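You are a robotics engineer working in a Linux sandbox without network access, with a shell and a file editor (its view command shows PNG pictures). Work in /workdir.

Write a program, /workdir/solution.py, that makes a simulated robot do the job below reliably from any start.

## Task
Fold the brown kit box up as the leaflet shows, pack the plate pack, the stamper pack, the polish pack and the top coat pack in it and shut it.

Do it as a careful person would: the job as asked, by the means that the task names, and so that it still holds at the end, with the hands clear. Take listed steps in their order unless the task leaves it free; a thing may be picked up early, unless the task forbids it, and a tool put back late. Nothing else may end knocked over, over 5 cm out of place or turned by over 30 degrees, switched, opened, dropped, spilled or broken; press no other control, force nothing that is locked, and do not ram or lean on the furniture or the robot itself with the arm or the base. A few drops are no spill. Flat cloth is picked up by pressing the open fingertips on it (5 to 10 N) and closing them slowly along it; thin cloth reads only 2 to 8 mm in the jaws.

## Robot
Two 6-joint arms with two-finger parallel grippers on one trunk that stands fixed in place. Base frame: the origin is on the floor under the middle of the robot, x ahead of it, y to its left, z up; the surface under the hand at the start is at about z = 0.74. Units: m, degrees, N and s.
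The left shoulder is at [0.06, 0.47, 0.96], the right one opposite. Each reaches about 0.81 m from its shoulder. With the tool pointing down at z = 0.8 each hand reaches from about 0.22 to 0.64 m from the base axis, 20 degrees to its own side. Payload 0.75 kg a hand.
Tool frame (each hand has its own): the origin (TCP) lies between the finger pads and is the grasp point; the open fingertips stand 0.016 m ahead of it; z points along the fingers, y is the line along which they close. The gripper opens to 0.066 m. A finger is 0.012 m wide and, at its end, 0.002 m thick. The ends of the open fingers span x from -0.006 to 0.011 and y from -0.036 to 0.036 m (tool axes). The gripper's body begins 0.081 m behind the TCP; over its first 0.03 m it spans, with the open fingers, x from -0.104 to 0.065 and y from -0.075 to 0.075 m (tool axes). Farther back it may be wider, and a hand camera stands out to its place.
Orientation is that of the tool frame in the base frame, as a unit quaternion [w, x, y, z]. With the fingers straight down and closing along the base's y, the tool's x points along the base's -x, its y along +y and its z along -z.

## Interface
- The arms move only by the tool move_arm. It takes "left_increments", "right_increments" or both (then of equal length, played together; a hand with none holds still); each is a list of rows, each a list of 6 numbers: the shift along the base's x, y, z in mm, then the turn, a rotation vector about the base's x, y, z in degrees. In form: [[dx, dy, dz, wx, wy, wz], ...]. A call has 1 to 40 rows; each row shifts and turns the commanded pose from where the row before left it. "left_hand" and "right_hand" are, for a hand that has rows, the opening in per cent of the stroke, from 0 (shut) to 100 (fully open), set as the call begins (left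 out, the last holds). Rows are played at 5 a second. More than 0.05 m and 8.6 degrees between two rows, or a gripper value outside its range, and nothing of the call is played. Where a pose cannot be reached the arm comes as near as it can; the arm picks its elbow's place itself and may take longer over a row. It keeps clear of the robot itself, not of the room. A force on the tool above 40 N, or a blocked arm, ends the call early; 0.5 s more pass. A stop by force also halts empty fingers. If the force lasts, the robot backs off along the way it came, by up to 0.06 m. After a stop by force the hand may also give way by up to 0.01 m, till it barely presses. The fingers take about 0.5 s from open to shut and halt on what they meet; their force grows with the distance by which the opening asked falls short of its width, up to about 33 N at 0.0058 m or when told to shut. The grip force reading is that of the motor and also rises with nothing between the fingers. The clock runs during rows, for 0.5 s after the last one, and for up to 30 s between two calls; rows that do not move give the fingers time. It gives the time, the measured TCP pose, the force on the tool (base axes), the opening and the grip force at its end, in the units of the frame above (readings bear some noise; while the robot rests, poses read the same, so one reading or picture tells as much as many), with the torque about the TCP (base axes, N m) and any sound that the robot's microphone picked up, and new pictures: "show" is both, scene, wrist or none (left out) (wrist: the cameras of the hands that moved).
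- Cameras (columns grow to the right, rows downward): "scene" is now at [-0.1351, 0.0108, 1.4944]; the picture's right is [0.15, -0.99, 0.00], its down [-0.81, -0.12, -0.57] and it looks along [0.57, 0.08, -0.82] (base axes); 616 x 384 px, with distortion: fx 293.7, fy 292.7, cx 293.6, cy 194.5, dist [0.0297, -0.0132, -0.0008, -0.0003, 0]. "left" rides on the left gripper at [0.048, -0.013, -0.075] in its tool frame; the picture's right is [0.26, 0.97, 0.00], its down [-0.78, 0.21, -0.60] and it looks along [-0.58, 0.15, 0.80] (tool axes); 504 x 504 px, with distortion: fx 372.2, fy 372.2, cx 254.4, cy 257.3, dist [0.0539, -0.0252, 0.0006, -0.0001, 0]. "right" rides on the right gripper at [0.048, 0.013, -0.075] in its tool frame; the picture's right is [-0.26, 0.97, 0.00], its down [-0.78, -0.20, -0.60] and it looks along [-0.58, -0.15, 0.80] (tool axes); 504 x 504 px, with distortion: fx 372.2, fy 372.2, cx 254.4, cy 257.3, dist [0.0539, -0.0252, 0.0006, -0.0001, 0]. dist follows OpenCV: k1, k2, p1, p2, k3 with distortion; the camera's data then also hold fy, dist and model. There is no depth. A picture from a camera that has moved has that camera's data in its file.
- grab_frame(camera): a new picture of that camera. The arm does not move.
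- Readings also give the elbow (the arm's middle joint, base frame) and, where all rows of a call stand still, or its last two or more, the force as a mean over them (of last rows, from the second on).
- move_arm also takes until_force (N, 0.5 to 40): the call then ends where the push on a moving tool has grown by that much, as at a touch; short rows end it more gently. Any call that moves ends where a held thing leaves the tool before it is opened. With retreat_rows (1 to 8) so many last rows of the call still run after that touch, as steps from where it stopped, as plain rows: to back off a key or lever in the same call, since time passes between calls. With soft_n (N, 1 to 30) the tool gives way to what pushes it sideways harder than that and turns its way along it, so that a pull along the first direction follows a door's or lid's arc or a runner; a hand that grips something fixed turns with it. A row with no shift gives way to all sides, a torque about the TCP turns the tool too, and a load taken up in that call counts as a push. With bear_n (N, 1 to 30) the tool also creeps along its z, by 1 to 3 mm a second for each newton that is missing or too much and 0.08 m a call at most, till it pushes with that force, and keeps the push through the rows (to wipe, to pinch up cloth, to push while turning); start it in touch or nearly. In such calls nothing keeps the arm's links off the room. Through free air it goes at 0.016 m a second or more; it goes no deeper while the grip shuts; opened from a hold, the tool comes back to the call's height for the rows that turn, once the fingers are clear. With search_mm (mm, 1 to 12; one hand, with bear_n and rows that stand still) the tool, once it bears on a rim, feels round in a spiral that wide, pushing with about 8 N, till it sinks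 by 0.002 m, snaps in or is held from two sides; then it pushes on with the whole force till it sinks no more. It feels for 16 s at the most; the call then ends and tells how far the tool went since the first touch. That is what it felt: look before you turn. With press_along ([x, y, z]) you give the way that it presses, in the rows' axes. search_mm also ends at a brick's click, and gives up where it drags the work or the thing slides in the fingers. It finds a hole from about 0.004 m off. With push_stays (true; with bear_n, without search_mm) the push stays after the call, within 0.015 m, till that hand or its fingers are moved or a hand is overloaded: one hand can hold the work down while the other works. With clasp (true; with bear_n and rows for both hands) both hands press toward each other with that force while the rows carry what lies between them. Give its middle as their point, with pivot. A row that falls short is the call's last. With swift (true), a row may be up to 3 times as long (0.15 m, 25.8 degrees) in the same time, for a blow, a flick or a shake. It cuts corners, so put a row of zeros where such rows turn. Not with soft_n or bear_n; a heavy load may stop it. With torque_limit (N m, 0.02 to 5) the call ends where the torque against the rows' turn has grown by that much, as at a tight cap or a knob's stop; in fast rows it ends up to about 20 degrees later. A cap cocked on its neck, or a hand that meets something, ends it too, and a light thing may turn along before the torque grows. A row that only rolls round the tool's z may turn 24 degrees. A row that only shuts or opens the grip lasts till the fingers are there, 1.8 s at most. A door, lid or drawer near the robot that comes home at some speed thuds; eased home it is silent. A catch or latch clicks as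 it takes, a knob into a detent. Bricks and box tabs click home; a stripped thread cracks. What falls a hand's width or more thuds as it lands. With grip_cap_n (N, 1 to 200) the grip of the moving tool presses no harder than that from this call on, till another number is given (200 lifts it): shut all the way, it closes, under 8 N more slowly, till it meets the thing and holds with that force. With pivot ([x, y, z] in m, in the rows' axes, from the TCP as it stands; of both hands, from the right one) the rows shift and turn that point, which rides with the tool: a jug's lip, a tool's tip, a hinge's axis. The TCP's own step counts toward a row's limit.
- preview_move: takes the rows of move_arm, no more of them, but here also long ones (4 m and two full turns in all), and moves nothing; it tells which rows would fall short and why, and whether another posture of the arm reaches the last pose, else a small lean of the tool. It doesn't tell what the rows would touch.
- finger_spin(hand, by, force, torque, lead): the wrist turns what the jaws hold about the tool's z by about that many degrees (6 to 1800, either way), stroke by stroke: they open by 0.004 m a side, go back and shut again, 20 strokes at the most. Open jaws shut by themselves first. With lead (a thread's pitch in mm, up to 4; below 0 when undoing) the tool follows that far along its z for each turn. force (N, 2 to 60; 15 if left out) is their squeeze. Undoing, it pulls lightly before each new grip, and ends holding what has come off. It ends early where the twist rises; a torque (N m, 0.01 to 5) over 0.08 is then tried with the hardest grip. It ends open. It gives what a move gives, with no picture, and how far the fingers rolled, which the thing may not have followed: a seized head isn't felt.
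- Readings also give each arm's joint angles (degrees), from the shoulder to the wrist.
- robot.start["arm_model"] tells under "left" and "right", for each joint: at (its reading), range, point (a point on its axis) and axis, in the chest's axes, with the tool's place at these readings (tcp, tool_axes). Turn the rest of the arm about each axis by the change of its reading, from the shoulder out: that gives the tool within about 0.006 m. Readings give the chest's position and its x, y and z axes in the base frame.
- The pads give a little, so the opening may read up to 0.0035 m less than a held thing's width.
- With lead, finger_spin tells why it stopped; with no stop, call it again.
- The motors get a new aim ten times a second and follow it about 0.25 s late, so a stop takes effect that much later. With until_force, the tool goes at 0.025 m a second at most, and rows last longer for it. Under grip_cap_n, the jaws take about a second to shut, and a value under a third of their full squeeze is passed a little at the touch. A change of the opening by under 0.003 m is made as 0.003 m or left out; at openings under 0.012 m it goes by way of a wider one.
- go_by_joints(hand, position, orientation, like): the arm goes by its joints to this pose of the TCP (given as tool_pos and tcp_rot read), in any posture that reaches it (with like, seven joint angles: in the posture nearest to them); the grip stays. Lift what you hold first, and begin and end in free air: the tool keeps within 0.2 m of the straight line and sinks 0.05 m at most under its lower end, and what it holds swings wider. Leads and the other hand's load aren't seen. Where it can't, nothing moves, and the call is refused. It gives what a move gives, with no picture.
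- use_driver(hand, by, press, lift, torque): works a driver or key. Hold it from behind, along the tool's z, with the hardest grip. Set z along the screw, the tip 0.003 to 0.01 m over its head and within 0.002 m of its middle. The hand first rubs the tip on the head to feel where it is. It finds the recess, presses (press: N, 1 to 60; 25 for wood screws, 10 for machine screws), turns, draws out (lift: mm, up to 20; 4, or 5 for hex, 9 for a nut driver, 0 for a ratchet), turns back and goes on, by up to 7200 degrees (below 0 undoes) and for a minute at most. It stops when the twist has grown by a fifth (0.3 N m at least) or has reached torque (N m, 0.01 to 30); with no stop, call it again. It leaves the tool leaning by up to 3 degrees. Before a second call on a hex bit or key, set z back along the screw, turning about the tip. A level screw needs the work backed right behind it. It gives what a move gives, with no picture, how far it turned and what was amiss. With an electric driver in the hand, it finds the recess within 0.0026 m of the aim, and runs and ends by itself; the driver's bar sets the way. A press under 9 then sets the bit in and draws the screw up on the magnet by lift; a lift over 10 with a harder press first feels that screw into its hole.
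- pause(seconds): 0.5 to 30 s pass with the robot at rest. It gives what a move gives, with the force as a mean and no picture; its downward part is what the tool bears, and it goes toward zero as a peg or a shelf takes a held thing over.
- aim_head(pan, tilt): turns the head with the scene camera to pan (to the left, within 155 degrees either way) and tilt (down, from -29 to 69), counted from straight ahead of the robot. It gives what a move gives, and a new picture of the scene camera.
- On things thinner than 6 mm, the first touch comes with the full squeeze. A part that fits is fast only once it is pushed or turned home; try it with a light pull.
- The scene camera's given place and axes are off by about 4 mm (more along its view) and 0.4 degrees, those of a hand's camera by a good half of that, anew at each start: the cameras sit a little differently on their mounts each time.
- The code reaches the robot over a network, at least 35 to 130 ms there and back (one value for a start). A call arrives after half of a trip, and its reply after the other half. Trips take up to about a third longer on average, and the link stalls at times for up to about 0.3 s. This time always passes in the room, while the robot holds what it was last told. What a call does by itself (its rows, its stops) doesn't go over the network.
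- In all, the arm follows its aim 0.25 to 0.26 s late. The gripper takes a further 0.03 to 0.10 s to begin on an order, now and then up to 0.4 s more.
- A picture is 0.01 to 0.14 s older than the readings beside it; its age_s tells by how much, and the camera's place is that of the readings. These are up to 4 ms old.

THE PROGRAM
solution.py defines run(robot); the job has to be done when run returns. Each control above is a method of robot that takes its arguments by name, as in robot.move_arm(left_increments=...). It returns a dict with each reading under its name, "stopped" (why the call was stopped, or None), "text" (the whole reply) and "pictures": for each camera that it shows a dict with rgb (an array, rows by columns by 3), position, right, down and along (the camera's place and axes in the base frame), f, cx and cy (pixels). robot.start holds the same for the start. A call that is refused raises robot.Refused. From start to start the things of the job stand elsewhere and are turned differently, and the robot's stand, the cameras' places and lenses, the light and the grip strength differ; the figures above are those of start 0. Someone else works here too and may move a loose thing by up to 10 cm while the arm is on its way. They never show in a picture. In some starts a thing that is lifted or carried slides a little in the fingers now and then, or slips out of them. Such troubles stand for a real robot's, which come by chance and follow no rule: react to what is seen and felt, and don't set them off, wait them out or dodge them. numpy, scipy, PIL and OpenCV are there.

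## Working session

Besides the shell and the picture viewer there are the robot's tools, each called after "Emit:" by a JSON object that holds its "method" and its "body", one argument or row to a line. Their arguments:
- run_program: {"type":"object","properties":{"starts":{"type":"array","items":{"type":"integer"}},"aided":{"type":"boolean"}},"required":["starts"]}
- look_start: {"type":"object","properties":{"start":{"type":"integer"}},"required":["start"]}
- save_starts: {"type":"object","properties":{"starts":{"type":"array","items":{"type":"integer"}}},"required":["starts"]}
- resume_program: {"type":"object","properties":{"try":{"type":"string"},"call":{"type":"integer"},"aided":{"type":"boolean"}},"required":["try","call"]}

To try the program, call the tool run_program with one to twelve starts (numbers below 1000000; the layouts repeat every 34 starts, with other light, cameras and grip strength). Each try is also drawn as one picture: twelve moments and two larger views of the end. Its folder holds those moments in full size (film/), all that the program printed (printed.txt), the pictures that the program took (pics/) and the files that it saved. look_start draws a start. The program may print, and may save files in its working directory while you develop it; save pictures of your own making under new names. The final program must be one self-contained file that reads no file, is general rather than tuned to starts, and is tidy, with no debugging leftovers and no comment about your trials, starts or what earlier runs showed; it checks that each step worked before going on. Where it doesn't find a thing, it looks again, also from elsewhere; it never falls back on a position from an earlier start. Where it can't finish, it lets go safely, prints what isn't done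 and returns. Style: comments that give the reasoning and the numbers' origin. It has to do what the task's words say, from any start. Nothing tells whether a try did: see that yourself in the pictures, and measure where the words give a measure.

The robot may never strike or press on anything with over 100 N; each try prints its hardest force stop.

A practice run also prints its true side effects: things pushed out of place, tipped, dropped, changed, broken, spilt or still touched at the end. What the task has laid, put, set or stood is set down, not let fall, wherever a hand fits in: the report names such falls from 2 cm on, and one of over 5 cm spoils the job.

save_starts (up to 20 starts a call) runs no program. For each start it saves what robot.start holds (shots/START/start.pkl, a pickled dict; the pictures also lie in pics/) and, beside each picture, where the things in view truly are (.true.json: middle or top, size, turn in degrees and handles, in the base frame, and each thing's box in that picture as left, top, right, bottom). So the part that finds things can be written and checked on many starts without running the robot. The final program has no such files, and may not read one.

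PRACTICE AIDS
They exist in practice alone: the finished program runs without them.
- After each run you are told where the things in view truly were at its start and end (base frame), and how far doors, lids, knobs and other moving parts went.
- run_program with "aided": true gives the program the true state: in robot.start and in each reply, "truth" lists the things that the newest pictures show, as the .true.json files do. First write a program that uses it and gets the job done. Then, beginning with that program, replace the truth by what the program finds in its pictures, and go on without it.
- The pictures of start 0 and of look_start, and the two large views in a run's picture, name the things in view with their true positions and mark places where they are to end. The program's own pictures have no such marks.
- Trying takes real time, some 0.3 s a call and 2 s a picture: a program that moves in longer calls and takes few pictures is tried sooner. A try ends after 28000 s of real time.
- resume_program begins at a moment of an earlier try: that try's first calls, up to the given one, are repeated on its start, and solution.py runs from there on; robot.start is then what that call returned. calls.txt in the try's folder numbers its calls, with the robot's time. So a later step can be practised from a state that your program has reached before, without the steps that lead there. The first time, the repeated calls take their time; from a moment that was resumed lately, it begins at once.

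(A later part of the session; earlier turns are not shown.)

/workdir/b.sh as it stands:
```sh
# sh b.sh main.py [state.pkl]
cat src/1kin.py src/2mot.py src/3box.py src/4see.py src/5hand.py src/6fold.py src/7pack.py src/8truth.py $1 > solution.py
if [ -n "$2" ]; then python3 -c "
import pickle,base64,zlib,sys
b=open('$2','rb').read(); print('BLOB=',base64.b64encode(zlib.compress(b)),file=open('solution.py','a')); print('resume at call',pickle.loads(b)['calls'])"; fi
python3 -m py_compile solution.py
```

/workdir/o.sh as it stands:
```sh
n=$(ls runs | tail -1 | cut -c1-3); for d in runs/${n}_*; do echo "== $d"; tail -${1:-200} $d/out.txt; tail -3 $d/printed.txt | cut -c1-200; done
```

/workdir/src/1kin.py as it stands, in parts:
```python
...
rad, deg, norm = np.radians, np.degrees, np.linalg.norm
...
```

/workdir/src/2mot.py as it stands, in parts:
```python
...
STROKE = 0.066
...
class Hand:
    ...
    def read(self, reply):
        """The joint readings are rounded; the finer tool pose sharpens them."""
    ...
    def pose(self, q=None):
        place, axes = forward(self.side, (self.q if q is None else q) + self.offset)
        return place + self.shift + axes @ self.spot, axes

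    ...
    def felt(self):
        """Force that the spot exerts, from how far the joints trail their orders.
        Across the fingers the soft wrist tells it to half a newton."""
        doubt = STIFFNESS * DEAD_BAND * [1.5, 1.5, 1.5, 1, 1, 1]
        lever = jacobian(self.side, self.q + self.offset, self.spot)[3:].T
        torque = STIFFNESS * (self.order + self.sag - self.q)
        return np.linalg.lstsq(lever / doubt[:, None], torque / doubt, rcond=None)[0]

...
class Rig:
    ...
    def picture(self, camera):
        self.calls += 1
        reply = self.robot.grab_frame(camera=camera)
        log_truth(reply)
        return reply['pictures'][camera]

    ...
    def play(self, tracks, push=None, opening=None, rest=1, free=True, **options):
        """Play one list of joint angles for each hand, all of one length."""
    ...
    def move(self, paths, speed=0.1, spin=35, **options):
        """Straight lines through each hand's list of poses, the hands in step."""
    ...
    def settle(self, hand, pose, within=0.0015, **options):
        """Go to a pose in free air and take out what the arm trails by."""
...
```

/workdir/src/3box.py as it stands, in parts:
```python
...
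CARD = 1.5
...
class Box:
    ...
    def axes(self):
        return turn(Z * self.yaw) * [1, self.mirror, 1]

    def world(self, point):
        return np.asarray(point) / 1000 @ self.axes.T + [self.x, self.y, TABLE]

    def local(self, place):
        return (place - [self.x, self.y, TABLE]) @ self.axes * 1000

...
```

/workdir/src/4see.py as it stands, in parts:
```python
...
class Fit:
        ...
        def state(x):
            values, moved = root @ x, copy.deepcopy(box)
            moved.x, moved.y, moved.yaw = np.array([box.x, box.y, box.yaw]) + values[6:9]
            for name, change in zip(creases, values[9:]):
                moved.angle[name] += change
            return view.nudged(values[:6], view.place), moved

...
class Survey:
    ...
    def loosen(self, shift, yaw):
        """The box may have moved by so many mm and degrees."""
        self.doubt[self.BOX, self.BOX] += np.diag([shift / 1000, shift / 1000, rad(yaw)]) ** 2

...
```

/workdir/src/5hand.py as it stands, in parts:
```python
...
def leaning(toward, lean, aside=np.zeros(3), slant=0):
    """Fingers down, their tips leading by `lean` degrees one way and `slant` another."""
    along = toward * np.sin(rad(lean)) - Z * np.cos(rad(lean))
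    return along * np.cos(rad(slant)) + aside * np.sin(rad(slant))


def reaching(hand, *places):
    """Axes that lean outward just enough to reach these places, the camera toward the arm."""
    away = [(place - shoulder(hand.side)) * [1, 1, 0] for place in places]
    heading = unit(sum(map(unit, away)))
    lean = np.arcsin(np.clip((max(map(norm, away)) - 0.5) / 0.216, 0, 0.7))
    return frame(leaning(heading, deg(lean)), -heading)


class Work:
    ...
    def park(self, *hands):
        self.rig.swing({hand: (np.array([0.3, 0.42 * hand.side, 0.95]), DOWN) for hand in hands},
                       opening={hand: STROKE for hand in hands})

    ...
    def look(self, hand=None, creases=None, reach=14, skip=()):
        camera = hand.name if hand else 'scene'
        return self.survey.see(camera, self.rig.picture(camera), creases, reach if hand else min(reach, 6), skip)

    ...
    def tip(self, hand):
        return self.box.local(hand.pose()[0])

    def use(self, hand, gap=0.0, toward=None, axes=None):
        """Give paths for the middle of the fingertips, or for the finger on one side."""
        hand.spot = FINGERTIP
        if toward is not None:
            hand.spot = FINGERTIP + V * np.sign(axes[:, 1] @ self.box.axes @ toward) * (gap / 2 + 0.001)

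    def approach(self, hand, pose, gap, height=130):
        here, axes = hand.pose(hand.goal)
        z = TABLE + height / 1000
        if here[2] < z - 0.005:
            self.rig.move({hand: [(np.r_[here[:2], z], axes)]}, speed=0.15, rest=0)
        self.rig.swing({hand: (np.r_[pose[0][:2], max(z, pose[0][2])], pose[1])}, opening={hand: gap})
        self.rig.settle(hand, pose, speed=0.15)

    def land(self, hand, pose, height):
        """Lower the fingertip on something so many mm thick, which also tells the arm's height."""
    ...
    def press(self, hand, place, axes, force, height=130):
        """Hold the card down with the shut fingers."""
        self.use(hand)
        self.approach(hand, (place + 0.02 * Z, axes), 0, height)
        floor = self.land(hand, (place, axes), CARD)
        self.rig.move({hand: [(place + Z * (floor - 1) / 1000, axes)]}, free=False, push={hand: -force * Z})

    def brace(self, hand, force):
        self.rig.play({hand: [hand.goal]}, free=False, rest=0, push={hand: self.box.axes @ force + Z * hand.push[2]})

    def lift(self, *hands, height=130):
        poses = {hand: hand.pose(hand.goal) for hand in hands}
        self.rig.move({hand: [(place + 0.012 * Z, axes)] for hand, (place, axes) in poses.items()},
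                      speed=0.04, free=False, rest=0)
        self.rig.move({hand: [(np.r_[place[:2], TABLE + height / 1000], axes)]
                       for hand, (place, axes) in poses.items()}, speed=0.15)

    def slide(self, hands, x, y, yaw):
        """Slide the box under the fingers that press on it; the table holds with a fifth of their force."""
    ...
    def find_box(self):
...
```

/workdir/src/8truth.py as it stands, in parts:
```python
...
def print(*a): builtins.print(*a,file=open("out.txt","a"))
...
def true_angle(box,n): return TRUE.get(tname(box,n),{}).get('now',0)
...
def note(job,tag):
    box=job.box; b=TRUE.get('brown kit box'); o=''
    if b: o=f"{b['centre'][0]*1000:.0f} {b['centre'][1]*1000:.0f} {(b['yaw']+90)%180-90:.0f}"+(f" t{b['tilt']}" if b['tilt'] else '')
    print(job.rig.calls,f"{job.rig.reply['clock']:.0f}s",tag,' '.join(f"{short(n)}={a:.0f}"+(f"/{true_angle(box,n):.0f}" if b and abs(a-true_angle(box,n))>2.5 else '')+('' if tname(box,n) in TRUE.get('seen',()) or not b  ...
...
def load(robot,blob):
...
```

```bash
cd /workdir && sh o.sh
```

```text
== runs/023_start15
32 52s found 0.82  | 417 102 -2.8 / 405 96 -3
36 60s SAVE dragged  | 417 102 -2.8 / 404 96 -3
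near side tilt 1.9 [-83.  -41.6   2.5] gap 55.2 | -2.0 55.0 | -6.5 55.0 | -24.4 30.2 [-78.8 -44.3  -5.1] F0.1 ang 0.1 rest 0.1
55 92s   | 416 101 -2.8 / 407 97 -3
inner tilt 1.6 [  -2.6 -141.2    2.4] gap 48.5 | -2.4 48.5 | -7.3 48.5 | -24.6 19.9 [  -6.4 -137.2   -6.5] F0.0 ang 0.4 rest 0.2
74 125s   | 417 102 -3.1 / 402 88 -3
    landed left 2.7
far side tilt -0.2 [ 83.7 -67.2   3.3] gap 59.5 | -3.0 43.9 | -7.8 30.0 | -26.3 0.0 [ 72.3 -69.7 -10.4] F23.8 ang 0.0 rest 0.0
92 158s   | 413 101 -3.1 / 403 88 -3
near wing tilt 2.1 [-69.3 260.3   2. ] gap 59.5 | -1.7 59.3 | -6.0 45.4 | -24.9 11.0 [-64.3 267.7 -10.2] F0.0 ang 0.8 rest 0.8
110 191s   | 413 96 -3.0 / 403 88 -3
flap tilt 1.9 [  0.4 312.6   1.7] gap 55.9 | -2.2 55.7 | -6.8 55.4 | -24.4 35.3 [ -1.  307.6  -4.9] F0.0 ang 1.4 rest 1.5
130 226s   | 413 96 -2.4 / 405 91 -3
far wing the right hand cannot reach [ 0.5 -0.2  0.7]
```

```bash
cd /workdir && cat > src/9b.py <<'EOF'
def pinch(job, hand, name, edge, inward, aside, slant, camera_side, N=8, most=(5,26), gaps=(57,57)):
    box, rig = job.box, job.rig
    edge = np.r_[edge, 0.0]
    def at(depth, z, lean):
        along = leaning(inward, lean, aside, slant)
        x = np.cross(inward * np.cos(rad(lean)) + Z * np.sin(rad(lean)), along)
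        return box.pose(edge + inward * depth + Z * z, along, x * np.sign(x @ camera_side))
    job.use(hand, STROKE, inward, at(0,0,0)[1])
    job.approach(hand, at(62,60,0), STROKE); job.survey.loosen(2,1); job.look(hand)
    rig.settle(hand, at(62,14,-3))
    floor=job.land(hand, at(62,0,-3), CARD)
    def st(pic=True):
        if pic: rig.picture('scene')
        a=hand.pose()[1]; y=a[:,1]*np.sign(a[:,1]@box.axes@inward); return f' | t{deg(np.arcsin(y[2])):.1f} g{hand.gap*1000:.1f} F{rig.reply[hand.name+"_finger_force"]}'+(f' a{true_angle(box,name)}' if pic else '')
    for m,g in zip(most,gaps):
        rig.move({hand:[at(62,floor-1,3)]},free=False,push={hand:-N*Z},spin=15); o=f'{name} {job.tip(hand)}'+st(0)
        rig.play({hand:[hand.goal]},free=False,push={hand:-N*Z},opening={hand:g/1000},rest=2); o+=st(0)
        for t in (1,5,12,19,26):
            if t<=m: rig.move({hand:[at(62,floor-1,-t)]},free=False,push={hand:-N*Z},spin=6 if t<6 else 12); o+=st(t>1)
        rig.play({hand:[hand.goal]},free=False,push={hand:-N*Z},opening={hand:STROKE},rest=2); print(o+st())
    job.lift(hand); job.rig.picture('scene'); box.angle[name]=true_angle(box,name); note(job,'')
def run(robot):
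    job=load(robot,BLOB); rig=job.rig; F,L=job.F,job.L; box=job.box
    for a in ((F,'near side',(-143.2,-40),U,V,10,-V),(F,'inner',(0,-201),V,U,10,-U),(F,'far side',(143.2,-65),-U,V,32,-V),(L,'near wing',(-130,260),U,-V,0,V),(L,'flap',(0,373),-V,U,0,-U)):
        try: pinch(job,*a)
        except Stuck as e: print(a[1],e)
        job.park(a[0])
EOF
sh b.sh src/9b.py runs/023_start15/dragged.pkl; sed -n 35,38p runs/023_start15/calls.txt
```

```text
resume at call 36
35 58.5 s move_arm
36 59.5 s pause
37 63.2 s move_arm
38 64.7 s move_arm
```

Emit:
{"method": "resume_program", "body": {
  "try": "runs/023_start15",
  "call": 36,
  "aided": true
}}

```text
start 15: the program ran to its end; ended at 243 s after 157 calls; force stops 0; side effects: none; picture: runs/024_start15/film.png
truly, at the start (base frame, m): brown kit box middle [0.408, 0.076, 0.741], turned 167.0 degrees; plate pack middle [0.306, -0.399, 0.749], turned 59.0 degrees; brown kit box inside top [0.408, 0.075, 0.742], turned 167.0 degrees; stamper pack middle [0.585, -0.385, 0.753], turned 132.0 degrees; polish pack middle [0.364, 0.331, 0.753], turned -15.0 degrees; top coat pack middle [0.498, 0.377, 0.753], turned 152.0 degrees; brown kit box right side middle [0.294, 0.102, 0.741], turned to 0.0 degrees (shut 90.0, open 0.0); brown kit box right front ear middle [0.322, 0.221, 0.741], turned to -0.0 degrees (shut 90.0, open 0.0); brown kit box front wall middle [0.436, 0.194, 0.741], turned to -0.0 degrees (shut 90.0, open 0.0); brown kit box wall top middle [0.442, 0.222, 0.741], turned to -0.0 degrees (shut 90.0, open 0.0); brown kit box right back ear middle [0.268, -0.015, 0.741], turned to 0.0 degrees (shut 90.0, open 0.0); brown kit box inner wall middle [0.448, 0.249, 0.741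], turned to -0.0 degrees (shut 90.0, open 0.0); brown kit box right lid wing middle [0.249, -0.135, 0.741], turned to 0.0 degrees (shut 90.0, open 0.0); brown kit box back wall middle [0.381, -0.041, 0.741], turned to -0.0 degrees (shut 90.0, open 0.0); brown kit box lid middle [0.355, -0.155, 0.741], turned to 0.0 degrees (shut 90.0, open 0.0); brown kit box left side middle [0.523, 0.05, 0.741], turned to 0.0 degrees (shut 90.0, open 0.0)
truly, at the end (base frame, m): brown kit box middle [0.418, 0.091, 0.741], turned 178.0 degrees; plate pack middle [0.306, -0.399, 0.749], turned 59.0 degrees; brown kit box inside top [0.418, 0.09, 0.742], turned 178.0 degrees; stamper pack middle [0.585, -0.385, 0.753], turned 132.0 degrees; polish pack middle [0.364, 0.331, 0.753], turned -15.0 degrees; top coat pack middle [0.498, 0.377, 0.753], turned 152.0 degrees; brown kit box inner wall middle [0.425, 0.268, 0.741], turned to 0.2 degrees (shut 90.0, open 0.0); brown kit box lid flap middle [0.406, -0.259, 0.741], turned to 0.3 degrees (shut 90.0, open 0.0); brown kit box right front ear middle [0.306, 0.217, 0.741], turned to 0.0 degrees (shut 90.0, open 0.0); brown kit box wall top middle [0.424, 0.24, 0.741], turned to -0.1 degrees (shut 90.0, open 0.0); brown kit box front wall middle [0.423, 0.212, 0.741], turned to 0.0 degrees (shut 90.0, open 0.0); brown kit box right lid wing middle [0.302, -0.146, 0.741], turned to 0.1 degrees (shut 90.0, open 0.0); brown kit box lid middle [0.41, -0.146, 0.741], turned to 0.0 degrees (shut 90.0, open 0.0); brown kit box left front ear middle [0.539, 0.209, 0.742], turned to 0.2 degrees (shut 90.0, open 0.0); brown kit box right side middle [0.301, 0.096, 0.741], turned to 0.0 degrees (shut 90.0, open 0.0); brown kit box left lid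 wing middle [0.518, -0.154, 0.741], turned to 0.1 degrees (shut 90.0, open 0.0)
truly, parts that move: brown kit box right side turns from 90 (shut) to 0 (open) degrees: 0 at the start, 0 to 0 on the way, 0 at the end; brown kit box right front ear turns from 90 (shut) to 0 (open) degrees: -0 at the start, -0 to -0 on the way, 0 at the end; brown kit box front wall turns from 90 (shut) to 0 (open) degrees: -0 at the start, -0 to 0.1 on the way, 0 at the end; brown kit box wall top turns from 90 (shut) to 0 (open) degrees: -0 at the start, -0.2 to 0.2 on the way, -0.1 at the end; brown kit box right back ear turns from 90 (shut) to 0 (open) degrees: 0 at the start, 0 to 0 on the way, 0 at the end; brown kit box inner wall turns from 90 (shut) to 0 (open) degrees: -0 at the start, -0 to 0.2 on the way, 0.2 at the end; brown kit box right lid wing turns from 90 (shut) to 0 (open) degrees: 0 at the start, 0 to 0.1 on the way, 0.1 at the end; brown kit box back wall turns from 90 (shut) to 0 (open) degrees: -0 at the start, -0 to -0 on the way, -0 at the end
```

```bash
cd /workdir && sh o.sh
```

```text
== runs/024_start15
near side [-79.8 -40.2   3.3] | t2.7 g65.8 F0.1 | t2.5 g56.6 F0.1 | t-1.2 g56.4 F0.1 | t-5.1 g56.2 F0.1 a0.0 | t-5.2 g65.5 F0.0 a0.0
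near side [-83.9 -38.8   3.1] | t2.5 g65.5 F0.1 | t2.3 g57.6 F0.4 | t-1.8 g56.6 F0.0 | t-5.3 g56.6 F0.1 a0.0 | t-12.3 g56.4 F0.1 a0.0 | t-18.5 g56.4 F0.1 a0.0 | t-25.3 g56.2 F0.0 a0.0 | t-25.1 g64.6 F0.0 a0.0
68 95s   | 416 100 -2.8 / 417 95 -3
inner [   0.8 -137.1    3.7] | t2.6 g65.8 F0.1 | t2.5 g56.6 F0.1 | t-1.5 g56.4 F0.0 | t-5.4 g56.4 F0.1 a-0.0 | t-5.5 g65.5 F0.1 a-0.0
inner [  -1.  -141.7    2.9] | t2.0 g65.8 F0.5 | t2.2 g57.1 F1.2 | t-1.8 g55.9 F0.1 | t-5.8 g55.9 F0.0 a0.2 | t-12.5 g55.7 F0.2 a0.2 | t-19.0 g55.4 F0.0 a0.2 | t-25.8 g55.2 F0.1 a0.2 | t-26.4 g65.3 F0.0 a0.2
99 131s   | 421 102 -3.0 / 417 87 -3
    landed left 3.1
far side [ 82.9 -64.6   3.9] | t1.1 g66.0 F0.0 | t1.0 g58.8 F5.6 | t-3.1 g58.3 F4.5 | t-6.7 g56.4 F0.1 a0.8 | t-7.0 g65.8 F0.1 a0.8
far side [ 82.7 -67.1   3.9] | t1.1 g65.8 F0.3 | t1.2 g58.3 F4.8 | t-2.6 g58.3 F3.9 | t-6.8 g58.1 F3.7 a9.8 | t-13.3 g57.8 F2.5 a17.1 | t-20.1 g56.4 F0.1 a2.1 | t-27.0 g56.4 F0.0 a2.1 | t-27.2 g65.8 F0.1 a2.1
130 167s  fs=2 | 426 100 -3.1 / 416 88 -2
near wing [-66.7 258.7   2.1] | t2.4 g65.8 F0.1 | t2.5 g56.6 F0.1 | t-1.3 g56.2 F0.0 | t-5.5 g55.9 F0.0 a0.1 | t-5.8 g65.5 F0.1 a0.1
near wing [-71.  257.8   2.1] | t2.4 g65.8 F0.3 | t2.4 g56.9 F0.6 | t-1.7 g55.9 F0.1 | t-5.7 g55.7 F0.0 a0.1 | t-12.5 g55.7 F0.0 a0.1 | t-19.0 g55.7 F0.0 a0.1 | t-25.5 g55.4 F0.1 a0.1 | t-26.2 g65.3 F0.0 a0.1
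161 205s  fs=2? | 426 96 -2.7 / 419 89 -2
flap [  0.3 310.5   2.2] | t2.5 g65.5 F0.1 | t2.4 g56.4 F0.0 | t-1.3 g56.4 F0.1 | t-5.2 g56.2 F0.0 a0.3 | t-5.5 g65.5 F0.1 a0.3
flap [  1.8 315.2   1.6] | t2.0 g65.8 F0.3 | t2.2 g56.9 F0.7 | t-1.9 g56.2 F0.0 | t-5.6 g55.9 F0.0 a0.3 | t-12.0 g55.7 F0.0 a0.3 | t-19.0 g55.7 F0.1 a0.3 | t-25.5 g55.4 F0.0 a0.3 | t-25.7 g65.3 F0.0 a0.3
192 240s  fs=2? | 427 96 -1.7 / 418 91 -2
```

```bash
cd /workdir && cat > src/9b.py <<'EOF'
def pinch(job, hand, name, edge, inward, aside, slant, camera_side, N=12, most=(4,28)):
    box, rig = job.box, job.rig
    edge = np.r_[edge, 0.0]
    def at(depth, z, lean):
        along = leaning(inward, lean, aside, slant)
        x = np.cross(inward * np.cos(rad(lean)) + Z * np.sin(rad(lean)), along)
        return box.pose(edge + inward * depth + Z * z, along, x * np.sign(x @ camera_side))
    job.use(hand)
    job.approach(hand, at(28,60,0), STROKE); job.survey.loosen(3,1); job.look(hand)
    def st(pic=True):
        if pic: rig.picture('scene')
        a=hand.pose()[1]; y=a[:,1]*np.sign(a[:,1]@box.axes@inward); return f' | t{deg(np.arcsin(y[2])):.1f} g{hand.gap*1000:.1f} F{rig.reply[hand.name+"_finger_force"]}'+(f' a{true_angle(box,name)}' if pic else '')
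    rig.settle(hand, at(28,14,1))
    floor=job.land(hand, at(28,0,1), CARD/2); base=hand.pose(hand.goal)
    for m in most:
        job.use(hand)
        rig.move({hand:[at(28,floor-1,.6)]},free=False,push={hand:-N*Z},spin=15); o=f'{name} {job.tip(hand)}'+st(0)
        rig.play({hand:[hand.goal]},free=False,push={hand:-N*Z},opening={hand:.056},rest=2); o+=st(0)
        job.use(hand, hand.gap, inward, at(0,0,0)[1]); d=(job.box.local(hand.pose(hand.goal)[0])-edge)@inward
        if m>10: rig.play({hand:[hand.goal]},free=False,push={hand:-N*Z},opening={hand:0},grip_cap_n=4,rest=2); o+=st(0)
        for t in (4,12,20,28):
            if t<=m: rig.move({hand:[at(d,floor-.5,-t)]},free=False,push={hand:-N*Z},spin=8 if t<6 else 12); o+=st(t in (4,28))
        rig.play({hand:[hand.goal]},free=False,push={hand:-N*Z},opening={hand:STROKE},grip_cap_n=200,rest=2); print(o+st())
    job.lift(hand); job.rig.picture('scene'); box.angle[name]=true_angle(box,name); note(job,'')
def run(robot):
    job=load(robot,BLOB); rig=job.rig; F,L=job.F,job.L; box=job.box
    for a in ((F,'near side',(-143.2,-40),U,V,10,-V),(F,'inner',(0,-201),V,U,10,-U),(F,'far side',(143.2,-65),-U,V,32,-V),(L,'near wing',(-130,260),U,-V,0,V),(L,'flap',(0,373),-V,U,0,-U)):
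        try: pinch(job,*a)
        except Stuck as e: print(a[1],e)
        job.park(a[0])
EOF
sh b.sh src/9b.py runs/023_start15/dragged.pkl
```

```text
resume at call 36
```

Emit:
{"method": "resume_program", "body": {
  "try": "runs/023_start15",
  "call": 36,
  "aided": true
}}

```text
start 15: the program ran to its end; ended at 234 s after 140 calls; force stops 0; side effects: none; picture: runs/025_start15/film.png
truly, at the start (base frame, m): brown kit box middle [0.408, 0.076, 0.741], turned 167.0 degrees; plate pack middle [0.306, -0.399, 0.749], turned 59.0 degrees; brown kit box inside top [0.408, 0.075, 0.742], turned 167.0 degrees; stamper pack middle [0.585, -0.385, 0.753], turned 132.0 degrees; polish pack middle [0.364, 0.331, 0.753], turned -15.0 degrees; top coat pack middle [0.498, 0.377, 0.753], turned 152.0 degrees; brown kit box right side middle [0.294, 0.102, 0.741], turned to 0.0 degrees (shut 90.0, open 0.0); brown kit box right front ear middle [0.322, 0.221, 0.741], turned to -0.0 degrees (shut 90.0, open 0.0); brown kit box front wall middle [0.436, 0.194, 0.741], turned to -0.0 degrees (shut 90.0, open 0.0); brown kit box wall top middle [0.442, 0.222, 0.741], turned to -0.0 degrees (shut 90.0, open 0.0); brown kit box right back ear middle [0.268, -0.015, 0.741], turned to 0.0 degrees (shut 90.0, open 0.0); brown kit box inner wall middle [0.448, 0.249, 0.741], turned to -0.0 degrees (shut 90.0, open 0.0); brown kit box right lid wing middle [0.249, -0.135, 0.741], turned to 0.0 degrees (shut 90.0, open 0.0); brown kit box back wall middle [0.381, -0.041, 0.741], turned to -0.0 degrees (shut 90.0, open 0.0); brown kit box lid middle [0.355, -0.155, 0.741], turned to 0.0 degrees (shut 90.0, open 0.0); brown kit box left side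 middle [0.523, 0.05, 0.741], turned to 0.0 degrees (shut 90.0, open 0.0)
truly, at the end (base frame, m): brown kit box middle [0.421, 0.088, 0.741], turned 179.0 degrees; plate pack middle [0.306, -0.399, 0.749], turned 59.0 degrees; brown kit box inside top [0.421, 0.087, 0.742], turned 179.0 degrees; stamper pack middle [0.585, -0.385, 0.753], turned 132.0 degrees; polish pack middle [0.364, 0.331, 0.753], turned -15.0 degrees; top coat pack middle [0.498, 0.377, 0.753], turned 152.0 degrees; brown kit box inner wall middle [0.425, 0.265, 0.743], turned to 3.6 degrees (shut 90.0, open 0.0); brown kit box lid flap middle [0.412, -0.262, 0.741], turned to 0.1 degrees (shut 90.0, open 0.0); brown kit box right front ear middle [0.307, 0.213, 0.741], turned to 0.0 degrees (shut 90.0, open 0.0); brown kit box wall top middle [0.425, 0.237, 0.741], turned to 0.2 degrees (shut 90.0, open 0.0); brown kit box front wall middle [0.424, 0.209, 0.741], turned to -0.0 degrees (shut 90.0, open 0.0); brown kit box right lid wing middle [0.306, -0.15, 0.741], turned to 0.2 degrees (shut 90.0, open 0.0); brown kit box lid middle [0.415, -0.149, 0.741], turned to 0.0 degrees (shut 90.0, open 0.0); brown kit box left front ear middle [0.541, 0.207, 0.741], turned to 0.0 degrees (shut 90.0, open 0.0); brown kit box right side middle [0.304, 0.091, 0.741], turned to 0.0 degrees (shut 90.0, open 0.0); brown kit box left lid wing middle [0.523, -0.156, 0.741], turned to 0.1 degrees (shut 90.0, open 0.0)
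truly, parts that move: brown kit box right side turns from 90 (shut) to 0 (open) degrees: 0 at the start, 0 to 0.1 on the way, 0 at the end; brown kit box right front ear turns from 90 (shut) to 0 (open) degrees: -0 at the start, -0 to -0 on the way, 0 at the end; brown kit box front wall turns from 90 (shut) to 0 (open) degrees: -0 at the start, -0.1 to -0 on the way, -0 at the end; brown kit box wall top turns from 90 (shut) to 0 (open) degrees: -0 at the start, -0 to 11.5 on the way, 0.2 at the end; brown kit box right back ear turns from 90 (shut) to 0 (open) degrees: 0 at the start, 0 to 0 on the way, 0 at the end; brown kit box inner wall turns from 90 (shut) to 0 (open) degrees: -0 at the start, -0 to 18.8 on the way, 3.6 at the end; brown kit box right lid wing turns from 90 (shut) to 0 (open) degrees: 0 at the start, 0 to 0.2 on the way, 0.2 at the end; brown kit box back wall turns from 90 (shut) to 0 (open) degrees: -0 at the start, -0 to -0 on the way, -0 at the end
```

```bash
cd /workdir && sh o.sh
```

```text
== runs/025_start15
near side [-115.9  -40.5    1.7] | t0.7 g66.0 F0.0 | t0.7 g56.6 F1.3 | t-4.3 g55.4 F0.1 a0.0 | t-4.3 g66.0 F0.1 a0.0
near side [-114.6  -40.7    1.7] | t1.0 g66.0 F0.5 | t1.0 g56.6 F2.0 | t0.7 g54.5 F5.5 | t-3.8 g40.6 F0.6 a0.0 | t-11.4 g13.9 F0.5 | t-19.2 g0.0 F2.3 | t-26.8 g0.0 F2.3 a0.0 | t-26.2 g64.1 F0.1 a0.0
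61 89s   | 416 100 -2.8 / 419 94 -2
inner [   2.2 -172.1    1.5] | t1.1 g66.0 F0.1 | t0.9 g56.6 F2.4 | t-3.8 g56.4 F2.2 a2.6 | t-3.9 g65.3 F0.0 a1.1
inner [   1.3 -173.2    1.4] | t1.0 g65.5 F0.4 | t1.4 g56.4 F2.0 | t0.7 g53.3 F2.4 | t-4.3 g53.0 F2.5 a5.3 | t-11.3 g52.1 F3.3 | t-18.6 g52.1 F2.8 | t-26.2 g51.8 F2.7 a18.8 | t-26.7 g65.3 F0.0 a3.5
87 121s  inner=4 | 424 101 -2.6 / 417 87 -2
    landed left 3.4
far side [115.8 -65.9   4.3] | t-1.2 g65.3 F0.0 | t-0.8 g56.4 F0.7 | t-6.0 g56.4 F0.4 a0.0 | t-6.2 g65.5 F0.0 a0.0
far side [113.1 -67.1   3.7] | t-0.5 g65.8 F0.9 | t-0.0 g58.3 F8.0 | t-0.5 g58.6 F4.4 | t-5.6 g55.0 F1.2 a0.0 | t-13.1 g50.9 F0.5 | t-20.7 g5.8 F0.0 | t-28.3 g0.0 F8.2 a0.0 | t-30.0 g64.8 F0.0 a0.0
117 160s  inner=4 | 427 97 -2.0 / 416 86 -1
near wing [-101.8  260.7    1.1] | t0.8 g66.0 F0.0 | t0.5 g56.4 F0.6 | t-4.2 g55.4 F0.1 a0.1 | t-4.1 g65.8 F0.1 a0.1
near wing [-100.4  259.5    1.3] | t0.8 g65.8 F0.1 | t1.1 g57.4 F4.6 | t1.0 g57.4 F5.8 | t-3.8 g43.4 F1.7 a0.1 | t-11.5 g19.9 F0.6 | t-19.4 g0.0 F0.1 | t-26.9 g0.0 F0.1 a0.1 | t-27.3 g62.9 F0.0 a0.2
145 196s  inner=4 | 426 93 -1.5 / 417 90 -1
flap [  3.3 342.9   1. ] | t1.1 g65.8 F0.5 | t0.4 g57.6 F5.8 | t-4.0 g55.7 F0.1 a0.0 | t-4.5 g65.3 F0.1 a0.1
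flap [  3.3 347.2   1.1] | t0.6 g65.5 F0.0 | t1.0 g56.6 F3.9 | t0.7 g56.6 F3.5 | t-4.1 g43.0 F0.4 a0.0 | t-11.3 g19.0 F0.5 | t-19.2 g0.0 F10.4 | t-26.2 g0.0 F11.2 a0.0 | t-27.0 g63.1 F0.2 a0.1
175 232s  inner=4 | 427 96 -0.6 / 421 88 -1
```

```bash
cd /workdir && sed -i 's/at(28,floor-1,.6)\]},free=False,push={hand:-N\*Z}/at(28,floor-1,2.3)]},free=False,push={hand:-20*Z}/; s/push={hand:-N\*Z},opening={hand:.056}/push={hand:-20*Z},opening={hand:.055}/; s/at(28,14,1)/at(28,14,2)/; s/at(28,0,1)/at(28,0,2)/' src/9b.py && sh b.sh src/9b.py runs/023_start15/dragged.pkl
```

```text
resume at call 36
```

Emit:
{"method": "resume_program", "body": {
  "try": "runs/023_start15",
  "call": 36,
  "aided": true
}}

```text
start 15: the program ran to its end; ended at 250 s after 147 calls; force stops 0; side effects: none; picture: runs/026_start15/film.png
truly, at the start (base frame, m): brown kit box middle [0.408, 0.076, 0.741], turned 167.0 degrees; plate pack middle [0.306, -0.399, 0.749], turned 59.0 degrees; brown kit box inside top [0.408, 0.075, 0.742], turned 167.0 degrees; stamper pack middle [0.585, -0.385, 0.753], turned 132.0 degrees; polish pack middle [0.364, 0.331, 0.753], turned -15.0 degrees; top coat pack middle [0.498, 0.377, 0.753], turned 152.0 degrees; brown kit box right side middle [0.294, 0.102, 0.741], turned to 0.0 degrees (shut 90.0, open 0.0); brown kit box right front ear middle [0.322, 0.221, 0.741], turned to -0.0 degrees (shut 90.0, open 0.0); brown kit box front wall middle [0.436, 0.194, 0.741], turned to -0.0 degrees (shut 90.0, open 0.0); brown kit box wall top middle [0.442, 0.222, 0.741], turned to -0.0 degrees (shut 90.0, open 0.0); brown kit box right back ear middle [0.268, -0.015, 0.741], turned to 0.0 degrees (shut 90.0, open 0.0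); brown kit box inner wall middle [0.448, 0.249, 0.741], turned to -0.0 degrees (shut 90.0, open 0.0); brown kit box right lid wing middle [0.249, -0.135, 0.741], turned to 0.0 degrees (shut 90.0, open 0.0); brown kit box back wall middle [0.381, -0.041, 0.741], turned to -0.0 degrees (shut 90.0, open 0.0); brown kit box lid middle [0.355, -0.155, 0.741], turned to 0.0 degrees (shut 90.0, open 0.0); brown kit box left side middle [0.523, 0.05, 0.741], turned to 0.0 degrees (shut 90.0, open 0.0)
truly, at the end (base frame, m): brown kit box middle [0.421, 0.098, 0.741], turned 178.0 degrees; plate pack middle [0.306, -0.399, 0.749], turned 59.0 degrees; brown kit box inside top [0.421, 0.097, 0.742], turned 178.0 degrees; stamper pack middle [0.585, -0.385, 0.753], turned 132.0 degrees; polish pack middle [0.364, 0.333, 0.753], turned -12.0 degrees; top coat pack middle [0.498, 0.377, 0.753], turned 152.0 degrees; brown kit box inner wall middle [0.428, 0.275, 0.741], turned to 0.1 degrees (shut 90.0, open 0.0); brown kit box right front ear middle [0.309, 0.224, 0.741], turned to 0.1 degrees (shut 90.0, open 0.0); brown kit box lid flap middle [0.409, -0.252, 0.743], turned to 4.1 degrees (shut 90.0, open 0.0); brown kit box wall top middle [0.427, 0.247, 0.741], turned to -0.1 degrees (shut 90.0, open 0.0); brown kit box front wall middle [0.426, 0.219, 0.741], turned to -0.0 degrees (shut 90.0, open 0.0); brown kit box right lid wing middle [0.304, -0.139, 0.741], turned to 0.8 degrees (shut 90.0, open 0.0); brown kit box lid middle [0.413, -0.139, 0.741], turned to 0.0 degrees (shut 90.0, open 0.0); brown kit box left front ear middle [0.542, 0.215, 0.741], turned to 0.1 degrees (shut 90.0, open 0.0); brown kit box right side middle [0.304, 0.102, 0.741], turned to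 0.0 degrees (shut 90.0, open 0.0); brown kit box left lid wing middle [0.521, -0.147, 0.741], turned to 0.1 degrees (shut 90.0, open 0.0)
truly, parts that move: brown kit box right side turns from 90 (shut) to 0 (open) degrees: 0 at the start, 0 to 6.7 on the way, 0 at the end; brown kit box right front ear turns from 90 (shut) to 0 (open) degrees: -0 at the start, -0 to 0.1 on the way, 0.1 at the end; brown kit box front wall turns from 90 (shut) to 0 (open) degrees: -0 at the start, -0.1 to -0 on the way, -0 at the end; brown kit box wall top turns from 90 (shut) to 0 (open) degrees: -0 at the start, -0.2 to 0.2 on the way, -0.1 at the end; brown kit box right back ear turns from 90 (shut) to 0 (open) degrees: 0 at the start, 0 to 0.1 on the way, 0.1 at the end; brown kit box inner wall turns from 90 (shut) to 0 (open) degrees: -0 at the start, -0 to 0.3 on the way, 0.1 at the end; brown kit box right lid wing turns from 90 (shut) to 0 (open) degrees: 0 at the start, 0 to 8.6 on the way, 0.8 at the end; brown kit box back wall turns from 90 (shut) to 0 (open) degrees: -0 at the start, -0.1 to 0.1 on the way, -0 at the end
```

```bash
cd /workdir && sh o.sh
```

```text
== runs/026_start15
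near side [-115.8  -40.1    1.5] | t2.2 g65.5 F0.2 | t2.1 g55.4 F0.0 | t-4.6 g54.5 F0.0 a0.1 | t-4.3 g66.0 F0.1 a0.1
near side [-117.2  -40.1    1.7] | t2.3 g65.8 F0.0 | t2.0 g55.2 F0.4 | t1.8 g49.0 F5.2 | t-4.9 g48.7 F4.9 a6.7 | t-11.5 g26.2 F0.0 | t-19.3 g0.0 F12.0 | t-26.8 g0.0 F11.9 a0.1 | t-27.3 g63.6 F0.0 a0.0
63 93s   | 416 100 -2.8 / 410 95 -4
inner [   0.2 -174.7    1.5] | t2.0 g65.5 F0.0 | t1.9 g54.5 F0.1 | t-4.3 g54.0 F0.0 a0.2 | t-4.4 g65.8 F0.1 a0.1
inner [  -2.1 -179.8    1.4] | t1.6 g66.0 F0.0 | t1.7 g55.7 F2.6 | t1.5 g44.6 F6.0 | t-4.2 g23.0 F0.5 a0.2 | t-11.6 g0.0 F24.6 | t-18.9 g0.0 F24.3 | t-26.4 g0.0 F24.0 a0.0 | t-27.5 g63.1 F0.0 a0.3
93 130s   | 419 101 -3.6 / 413 87 -2
    landed left 3.8
far side [114.8 -68.2   3.7] | t-0.5 g65.8 F0.0 | t-0.3 g56.2 F4.5 | t-5.7 g55.0 F0.8 a0.0 | t-5.9 g66.0 F0.0 a0.0
far side [113.3 -70.9   3.1] | t0.5 g66.0 F0.4 | t0.8 g59.5 F15.1 | t1.1 g60.0 F4.6 | t-5.3 g59.0 F2.0 a0.1 | t-13.2 g56.6 F0.5 | t-21.1 g38.2 F0.1 | t-28.3 g0.0 F16.6 a0.1 | t-30.0 g64.8 F0.1 a0.1
123 172s   | 423 97 -2.7 / 413 88 -2
near wing [-101.5  261.7    0.9] | t2.2 g65.5 F0.0 | t2.2 g57.1 F7.9 | t-4.2 g56.9 F6.9 a8.4 | t-4.2 g66.0 F0.0 a0.1
near wing [-103.2  260.9    0.9] | t2.0 g65.8 F0.0 | t2.3 g55.7 F3.2 | t2.3 g55.7 F2.6 | t-4.5 g55.2 F3.5 a8.6 | t-11.5 g41.8 F0.2 | t-18.9 g18.7 F0.1 | t-26.6 g0.0 F0.0 a0.6 | t-27.2 g63.1 F0.0 a0.8
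153 210s   | 423 94 -2.5 / 416 93 -1
flap [  1.4 343.8   0.9] | t2.3 g65.3 F0.1 | t2.1 g55.7 F2.1 | t-4.3 g55.4 F1.2 a8.3 | t-4.6 g65.8 F0.0 a0.2
flap [  1.6 347.4   0.8] | t1.9 g65.8 F0.1 | t2.1 g55.7 F2.8 | t2.1 g53.5 F6.6 | t-4.2 g53.3 F6.2 a7.9 | t-11.9 g52.8 F4.0 | t-18.6 g29.3 F0.0 | t-26.5 g0.0 F16.2 a4.1 | t-27.0 g63.1 F0.0 a4.1
182 247s  flap=4 | 425 99 -1.2 / 421 98 -2
```

```bash
cd /workdir
cat > src/9b.py <<'EOF'
def trial(job, hand, holder, name, edge, inward, aside, slant, camera_side, variants):
    box, rig = job.box, job.rig
    edge = np.r_[edge, 0.0]
    def at(depth, z, lean):
        along = leaning(inward, lean, aside, slant)
        x = np.cross(inward * np.cos(rad(lean)) + Z * np.sin(rad(lean)), along)
        return box.pose(edge + inward * depth + Z * z, along, x * np.sign(x @ camera_side))
    def steered(force): return hand.push + 0.8 * (box.axes @ inward * force - hand.felt()) * [1, 1, 0]
    def st(pic=False):
        if pic: rig.picture('scene')
        t=job.tip(hand)-edge; f=hand.felt()@box.axes
        return f' | d{t@inward:.1f} s{t@aside:.0f} z{t[2]:.1f} f{f@inward:.1f},{f@aside:.1f}'+(f' A{true_angle(box,name)}' if pic else '')
    def meet(lean, force):
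        rig.settle(hand, at(-8, 10, lean), within=0.002)
        floor = job.land(hand, at(-8, 0, lean), 0)
        rig.move({hand: [at(-8, floor - 1, lean), at(-1, floor - 1, lean)]}, speed=0.03, free=False, push={hand: box.axes @ inward * force})
        for _ in range(3):
            if norm(steered(force) - hand.push) < 0.3: break
            rig.play({hand: [hand.goal]}, free=False, rest=0, push={hand: steered(force)})
        return floor
    job.use(hand, STROKE, -inward, at(0, 0, 8)[1])
    for l1,f1,l2,f2 in variants:
        job.approach(hand, at(-10, 60, l1), STROKE, height=60); job.survey.loosen(4,2); job.look(hand,reach=28)
        job.brace(holder, -f1*inward)
        floor = meet(l1, f1); o=f'{name} {l1},{f1},{l2},{f2}'+st()
        for z in range(1, 14):
            rig.move({hand: [at(-1, floor + z, l1)]}, free=False, rest=0, push={hand: steered(f1)})
            if job.tip(hand)[2] > floor + 1.8: break
        o+=f' {z}'+st(1)
        rig.move({hand: [at(-9, floor + z, l1)]}, free=False)
        floor = meet(l2, f2); o+='\n        '+st(1)
        rig.move({hand: [at(z * z / 104 - 1, floor + z, l2 + z * 0.3) for z in (6, 12)]}, speed=0.03, free=False, push={hand: hand.push})
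        print(o+st(1))
        rig.move({hand: [at(-25, floor + 12, l2)]}, speed=.15, free=False)
    job.brace(holder, 0*inward); job.lift(hand); note(job,'')
def run(robot):
    job=load(robot,BLOB); rig=job.rig; F,L=job.F,job.L; box=job.box
    var=[(8,2,15,2.5),(8,1.2,28,1.5),(2,1.5,22,2)]
    p=box.world((-30,75,0)); job.press(L,p,reaching(L,p),24); job.find_box()
    trial(job,F,L,'near side',(-143.2,-65),U,V,10,-V,var)
    trial(job,F,L,'inner',(0,-201),V,U,10,-U,var)
    job.lift(L); job.park(L,F); p=box.world((-30,130,0)); job.press(F,p,reaching(F,p),24); job.find_box()
    trial(job,L,F,'near wing',(-130,270),U,-V,0,V,var)
    trial(job,L,F,'flap',(0,373),-V,U,0,-U,var)
EOF
sh b.sh src/9b.py runs/023_start15/dragged.pkl
```

```text
resume at call 36
```

Emit:
{"method": "resume_program", "body": {
  "try": "runs/023_start15",
  "call": 36,
  "aided": true
}}

```text
start 15: the program crashed; ended at 96 s after 33 calls; force stops 0; side effects: kit box is still touched; picture: runs/027_start15/film.png
truly, at the start (base frame, m): brown kit box middle [0.408, 0.076, 0.741], turned 167.0 degrees; plate pack middle [0.306, -0.399, 0.749], turned 59.0 degrees; brown kit box inside top [0.408, 0.075, 0.742], turned 167.0 degrees; stamper pack middle [0.585, -0.385, 0.753], turned 132.0 degrees; polish pack middle [0.364, 0.331, 0.753], turned -15.0 degrees; top coat pack middle [0.498, 0.377, 0.753], turned 152.0 degrees; brown kit box right side middle [0.294, 0.102, 0.741], turned to 0.0 degrees (shut 90.0, open 0.0); brown kit box right front ear middle [0.322, 0.221, 0.741], turned to -0.0 degrees (shut 90.0, open 0.0); brown kit box front wall middle [0.436, 0.194, 0.741], turned to -0.0 degrees (shut 90.0, open 0.0); brown kit box wall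 top middle [0.442, 0.222, 0.741], turned to -0.0 degrees (shut 90.0, open 0.0); brown kit box right back ear middle [0.268, -0.015, 0.741], turned to 0.0 degrees (shut 90.0, open 0.0); brown kit box inner wall middle [0.448, 0.249, 0.741], turned to -0.0 degrees (shut 90.0, open 0.0); brown kit box right lid wing middle [0.249, -0.135, 0.741], turned to 0.0 degrees (shut 90.0, open 0.0); brown kit box back wall middle [0.381, -0.041, 0.741], turned to -0.0 degrees (shut 90.0, open 0.0); brown kit box lid middle [0.355, -0.155, 0.741], turned to 0.0 degrees (shut 90.0, open 0.0); brown kit box left side middle [0.523, 0.05, 0.741], turned to 0.0 degrees (shut 90.0, open 0.0)
truly, at the end (base frame, m): brown kit box middle [0.402, 0.092, 0.741], turned 176.0 degrees; plate pack middle [0.306, -0.399, 0.749], turned 59.0 degrees; brown kit box inside top [0.402, 0.09, 0.742], turned 176.0 degrees; stamper pack middle [0.585, -0.385, 0.753], turned 132.0 degrees; top coat pack middle [0.498, 0.377, 0.753], turned 152.0 degrees; brown kit box back wall middle [0.394, -0.029, 0.741], turned to 0.0 degrees (shut 90.0, open 0.0); brown kit box right front ear middle [0.293, 0.22, 0.742], turned to 0.0 degrees (shut 90.0, open 0.0); brown kit box right side middle [0.285, 0.099, 0.742], turned to 1.3 degrees (shut 90.0, open 0.0); brown kit box right back ear middle [0.278, -0.021, 0.742], turned to 0.0 degrees (shut 90.0, open 0.0); brown kit box front wall middle [0.41, 0.212, 0.741], turned to 0.0 degrees (shut 90.0, open 0.0); brown kit box left back ear middle [0.511, -0.036, 0.741], turned to 0.0 degrees (shut 90.0, open 0.0); brown kit box lid middle [0.387, -0.146, 0.741], turned to -0.0 degrees (shut 90.0, open 0.0); brown kit box wall top middle [0.412, 0.24, 0.741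], turned to 0.1 degrees (shut 90.0, open 0.0); brown kit box left side middle [0.519, 0.084, 0.741], turned to 0.0 degrees (shut 90.0, open 0.0); brown kit box inner wall middle [0.413, 0.268, 0.741], turned to -0.0 degrees (shut 90.0, open 0.0); brown kit box right lid wing middle [0.279, -0.143, 0.741], turned to 0.1 degrees (shut 90.0, open 0.0)
truly, parts that move: brown kit box right side turns from 90 (shut) to 0 (open) degrees: 0 at the start, 0 to 1.3 on the way, 1.3 at the end; brown kit box right front ear turns from 90 (shut) to 0 (open) degrees: -0 at the start, -0 to -0 on the way, 0 at the end; brown kit box front wall turns from 90 (shut) to 0 (open) degrees: -0 at the start, -0 to -0 on the way, 0 at the end; brown kit box wall top turns from 90 (shut) to 0 (open) degrees: -0 at the start, -0 to 0.2 on the way, 0.1 at the end; brown kit box right back ear turns from 90 (shut) to 0 (open) degrees: 0 at the start, 0 to 0 on the way, 0 at the end; brown kit box inner wall turns from 90 (shut) to 0 (open) degrees: -0 at the start, -0 to -0 on the way, -0 at the end; brown kit box right lid wing turns from 90 (shut) to 0 (open) degrees: 0 at the start, 0 to 0.1 on the way, 0.1 at the end; brown kit box back wall turns from 90 (shut) to 0 (open) degrees: -0 at the start, -0 to -0 on the way, 0 at the end
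Traceback (most recent call last):
  File "solution.py", line 928, in run
    trial(job,F,L,'near side',(-143.2,-65),U,V,10,-V,var)
    ~~~~~^^^^^^^^^^^^^^^^^^^^^^^^^^^^^^^^^^^^^^^^^^^^^^^^
  File "solution.py", line 922, in trial
    rig.move({hand: [at(-25, floor + 12, l2)]}, speed=.15, free=False)
    ~~~~~~~~^^^^^^^^^^^^^^^^^^^^^^^^^^^^^^^^^^^^^^^^^^^^^^^^^^^^^^^^^^
  File "solution.py", line 246, in move
    self.play(tracks, **options)
    ~~~~~~~~~^^^^^^^^^^^^^^^^^^^
  File "solution.py", line 227, in play
    raise Stuck('the arm fell short: %s' % (reply['stopped'] or 'out of reach'))
<run_path>.Stuck: the arm fell short: out of reach
```

```bash
cd /workdir && sh o.sh
```

```text
== runs/027_start15
    landed right 3.8
43 69s found 0.75  | 416 101 -2.8 / 404 95 -3
near side 8,2,15,2.5 | d-0.8 s-0 z0.8 f2.0,-0.1 4 | d7.8 s4 z8.8 f1.3,0.8 A1.3
         | d-9.5 s-2 z0.5 f3.3,0.5 A1.3 | d5.9 s-15 z9.6 f-0.5,-0.1 A1.3
    69 left hand out of reach, approached as far as the arm can: row 1 (row 1: the arm would meet the robot's body; short by 0.004 m and 1.0 degrees)
  File "solution.py", line 227, in play
    raise Stuck('the arm fell short: %s' % (reply['stopped'] or 'out of reach'))
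<run_path>.Stuck: the arm fell short: out of reach
```

```bash
cd /workdir && python3 - <<'EOF'
s=open('src/9b.py').read()
a=s.index("    for l1,f1,l2,f2 in variants:")
s=s[:a]+'''    for l1,f1 in variants:
        job.approach(hand, at(-8, 60, l1), STROKE, height=60); job.survey.loosen(4,2); job.look(hand,reach=28)
        job.brace(holder, -f1*inward)
        floor = meet(l1, f1); o=f'{name} {l1},{f1}'+st()
        for z in range(1, 16):
            rig.move({hand: [at(-1, floor + z, l1)]}, free=False, rest=0, push={hand: steered(f1)})
            h=job.tip(hand)[2]-floor; o+=st(h>.4)
            if h > 5: break
        print(o)
        rig.move({hand: [at(-10, floor + z+3, l1)]}, speed=.15, free=False)
        rig.move({hand: [at(-10, 25, l1),at(8,25,l1),at(8,-2,l1),at(8,25,l1)]}, speed=.1, free=False); rig.picture('scene'); print('   reset',true_angle(box,name))
    job.brace(holder, 0*inward); job.lift(hand); note(job,'')
def run(robot):
    job=load(robot,BLOB); rig=job.rig; F,L=job.F,job.L; box=job.box
    var=[(8,2),(8,1),(0,1.5),(16,1.2)]
    p=box.world((-30,75,0)); job.press(L,p,reaching(L,p),24); job.find_box(); job.slide((L,),.435,box.y,box.yaw)
    trial(job,F,L,'near side',(-143.2,-65),U,V,10,-V,var)
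    job.lift(L); job.park(L,F); p=box.world((-30,130,0)); job.press(F,p,reaching(F,p),24); job.find_box()
    trial(job,L,F,'flap',(0,373),-V,U,0,-U,var)
'''
s=s.replace("return f' | d{t@inward:.1f} s{t@aside:.0f} z{t[2]:.1f} f{f@inward:.1f},{f@aside:.1f}'","return f' |{t@inward:.1f} {t@aside:.0f} z{t[2]:.1f} f{f@inward:.1f},{f@aside:.1f}'")
open('src/9b.py','w').write(s)
EOF
sh b.sh src/9b.py runs/023_start15/dragged.pkl
```

```text
resume at call 36
```

Emit:
{"method": "resume_program", "body": {
  "try": "runs/023_start15",
  "call": 36,
  "aided": true
}}

```text
start 15: the program ran to its end; ended at 249 s after 217 calls; force stops 0; side effects: kit box back is still touched; picture: runs/028_start15/film.png
truly, at the start (base frame, m): brown kit box middle [0.408, 0.076, 0.741], turned 167.0 degrees; plate pack middle [0.306, -0.399, 0.749], turned 59.0 degrees; brown kit box inside top [0.408, 0.075, 0.742], turned 167.0 degrees; stamper pack middle [0.585, -0.385, 0.753], turned 132.0 degrees; polish pack middle [0.364, 0.331, 0.753], turned -15.0 degrees; top coat pack middle [0.498, 0.377, 0.753], turned 152.0 degrees; brown kit box right side middle [0.294, 0.102, 0.741], turned to 0.0 degrees (shut 90.0, open 0.0); brown kit box right front ear middle [0.322, 0.221, 0.741], turned to -0.0 degrees (shut 90.0, open 0.0); brown kit box front wall middle [0.436, 0.194, 0.741], turned to -0.0 degrees (shut 90.0, open 0.0); brown kit box wall top middle [0.442, 0.222, 0.741], turned to -0.0 degrees (shut 90.0, open 0.0); brown kit box right back ear middle [0.268, -0.015, 0.741], turned to 0.0 degrees (shut 90.0, open 0.0); brown kit box inner wall middle [0.448, 0.249, 0.741], turned to -0.0 degrees (shut 90.0, open 0.0); brown kit box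 right lid wing middle [0.249, -0.135, 0.741], turned to 0.0 degrees (shut 90.0, open 0.0); brown kit box back wall middle [0.381, -0.041, 0.741], turned to -0.0 degrees (shut 90.0, open 0.0); brown kit box lid middle [0.355, -0.155, 0.741], turned to 0.0 degrees (shut 90.0, open 0.0); brown kit box left side middle [0.523, 0.05, 0.741], turned to 0.0 degrees (shut 90.0, open 0.0)
truly, at the end (base frame, m): brown kit box middle [0.413, 0.099, 0.741], turned 179.0 degrees; plate pack middle [0.306, -0.399, 0.749], turned 59.0 degrees; brown kit box inside top [0.413, 0.098, 0.742], turned 179.0 degrees; stamper pack middle [0.585, -0.385, 0.753], turned 132.0 degrees; polish pack middle [0.364, 0.331, 0.753], turned -15.0 degrees; brown kit box back wall middle [0.412, -0.021, 0.741], turned to -0.0 degrees (shut 90.0, open 0.0); brown kit box right back ear middle [0.295, -0.019, 0.741], turned to 0.0 degrees (shut 90.0, open 0.0); brown kit box lid middle [0.41, -0.138, 0.741], turned to 0.0 degrees (shut 90.0, open 0.0); brown kit box right lid wing middle [0.302, -0.141, 0.741], turned to 0.1 degrees (shut 90.0, open 0.0); brown kit box right side middle [0.296, 0.101, 0.741], turned to 0.1 degrees (shut 90.0, open 0.0); brown kit box lid flap middle [0.408, -0.251, 0.741], turned to -0.0 degrees (shut 90.0, open 0.0); brown kit box left back ear middle [0.528, -0.022, 0.741], turned to 0.1 degrees (shut 90.0, open 0.0); brown kit box left lid wing middle [0.518, -0.144, 0.741], turned to 0.1 degrees (shut 90.0, open 0.0); brown kit box left side middle [0.531, 0.098, 0.741], turned to 0.0 degrees (shut 90.0, open 0.0); brown kit box front wall middle [0.415, 0.22, 0.741], turned to 0.1 degrees (shut 90.0, open 0.0); brown kit box right front ear middle [0.299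, 0.223, 0.741], turned to 0.0 degrees (shut 90.0, open 0.0)
truly, parts that move: brown kit box right side turns from 90 (shut) to 0 (open) degrees: 0 at the start, 0 to 0.3 on the way, 0.1 at the end; brown kit box right front ear turns from 90 (shut) to 0 (open) degrees: -0 at the start, -0 to -0 on the way, 0 at the end; brown kit box front wall turns from 90 (shut) to 0 (open) degrees: -0 at the start, -0 to 0.2 on the way, 0.1 at the end; brown kit box wall top turns from 90 (shut) to 0 (open) degrees: -0 at the start, -0 to 0.2 on the way, 0.1 at the end; brown kit box right back ear turns from 90 (shut) to 0 (open) degrees: 0 at the start, 0 to 0 on the way, 0 at the end; brown kit box inner wall turns from 90 (shut) to 0 (open) degrees: -0 at the start, -0 to -0 on the way, -0 at the end; brown kit box right lid wing turns from 90 (shut) to 0 (open) degrees: 0 at the start, 0 to 0.1 on the way, 0.1 at the end; brown kit box back wall turns from 90 (shut) to 0 (open) degrees: -0 at the start, -0 to -0 on the way, -0 at the end
```

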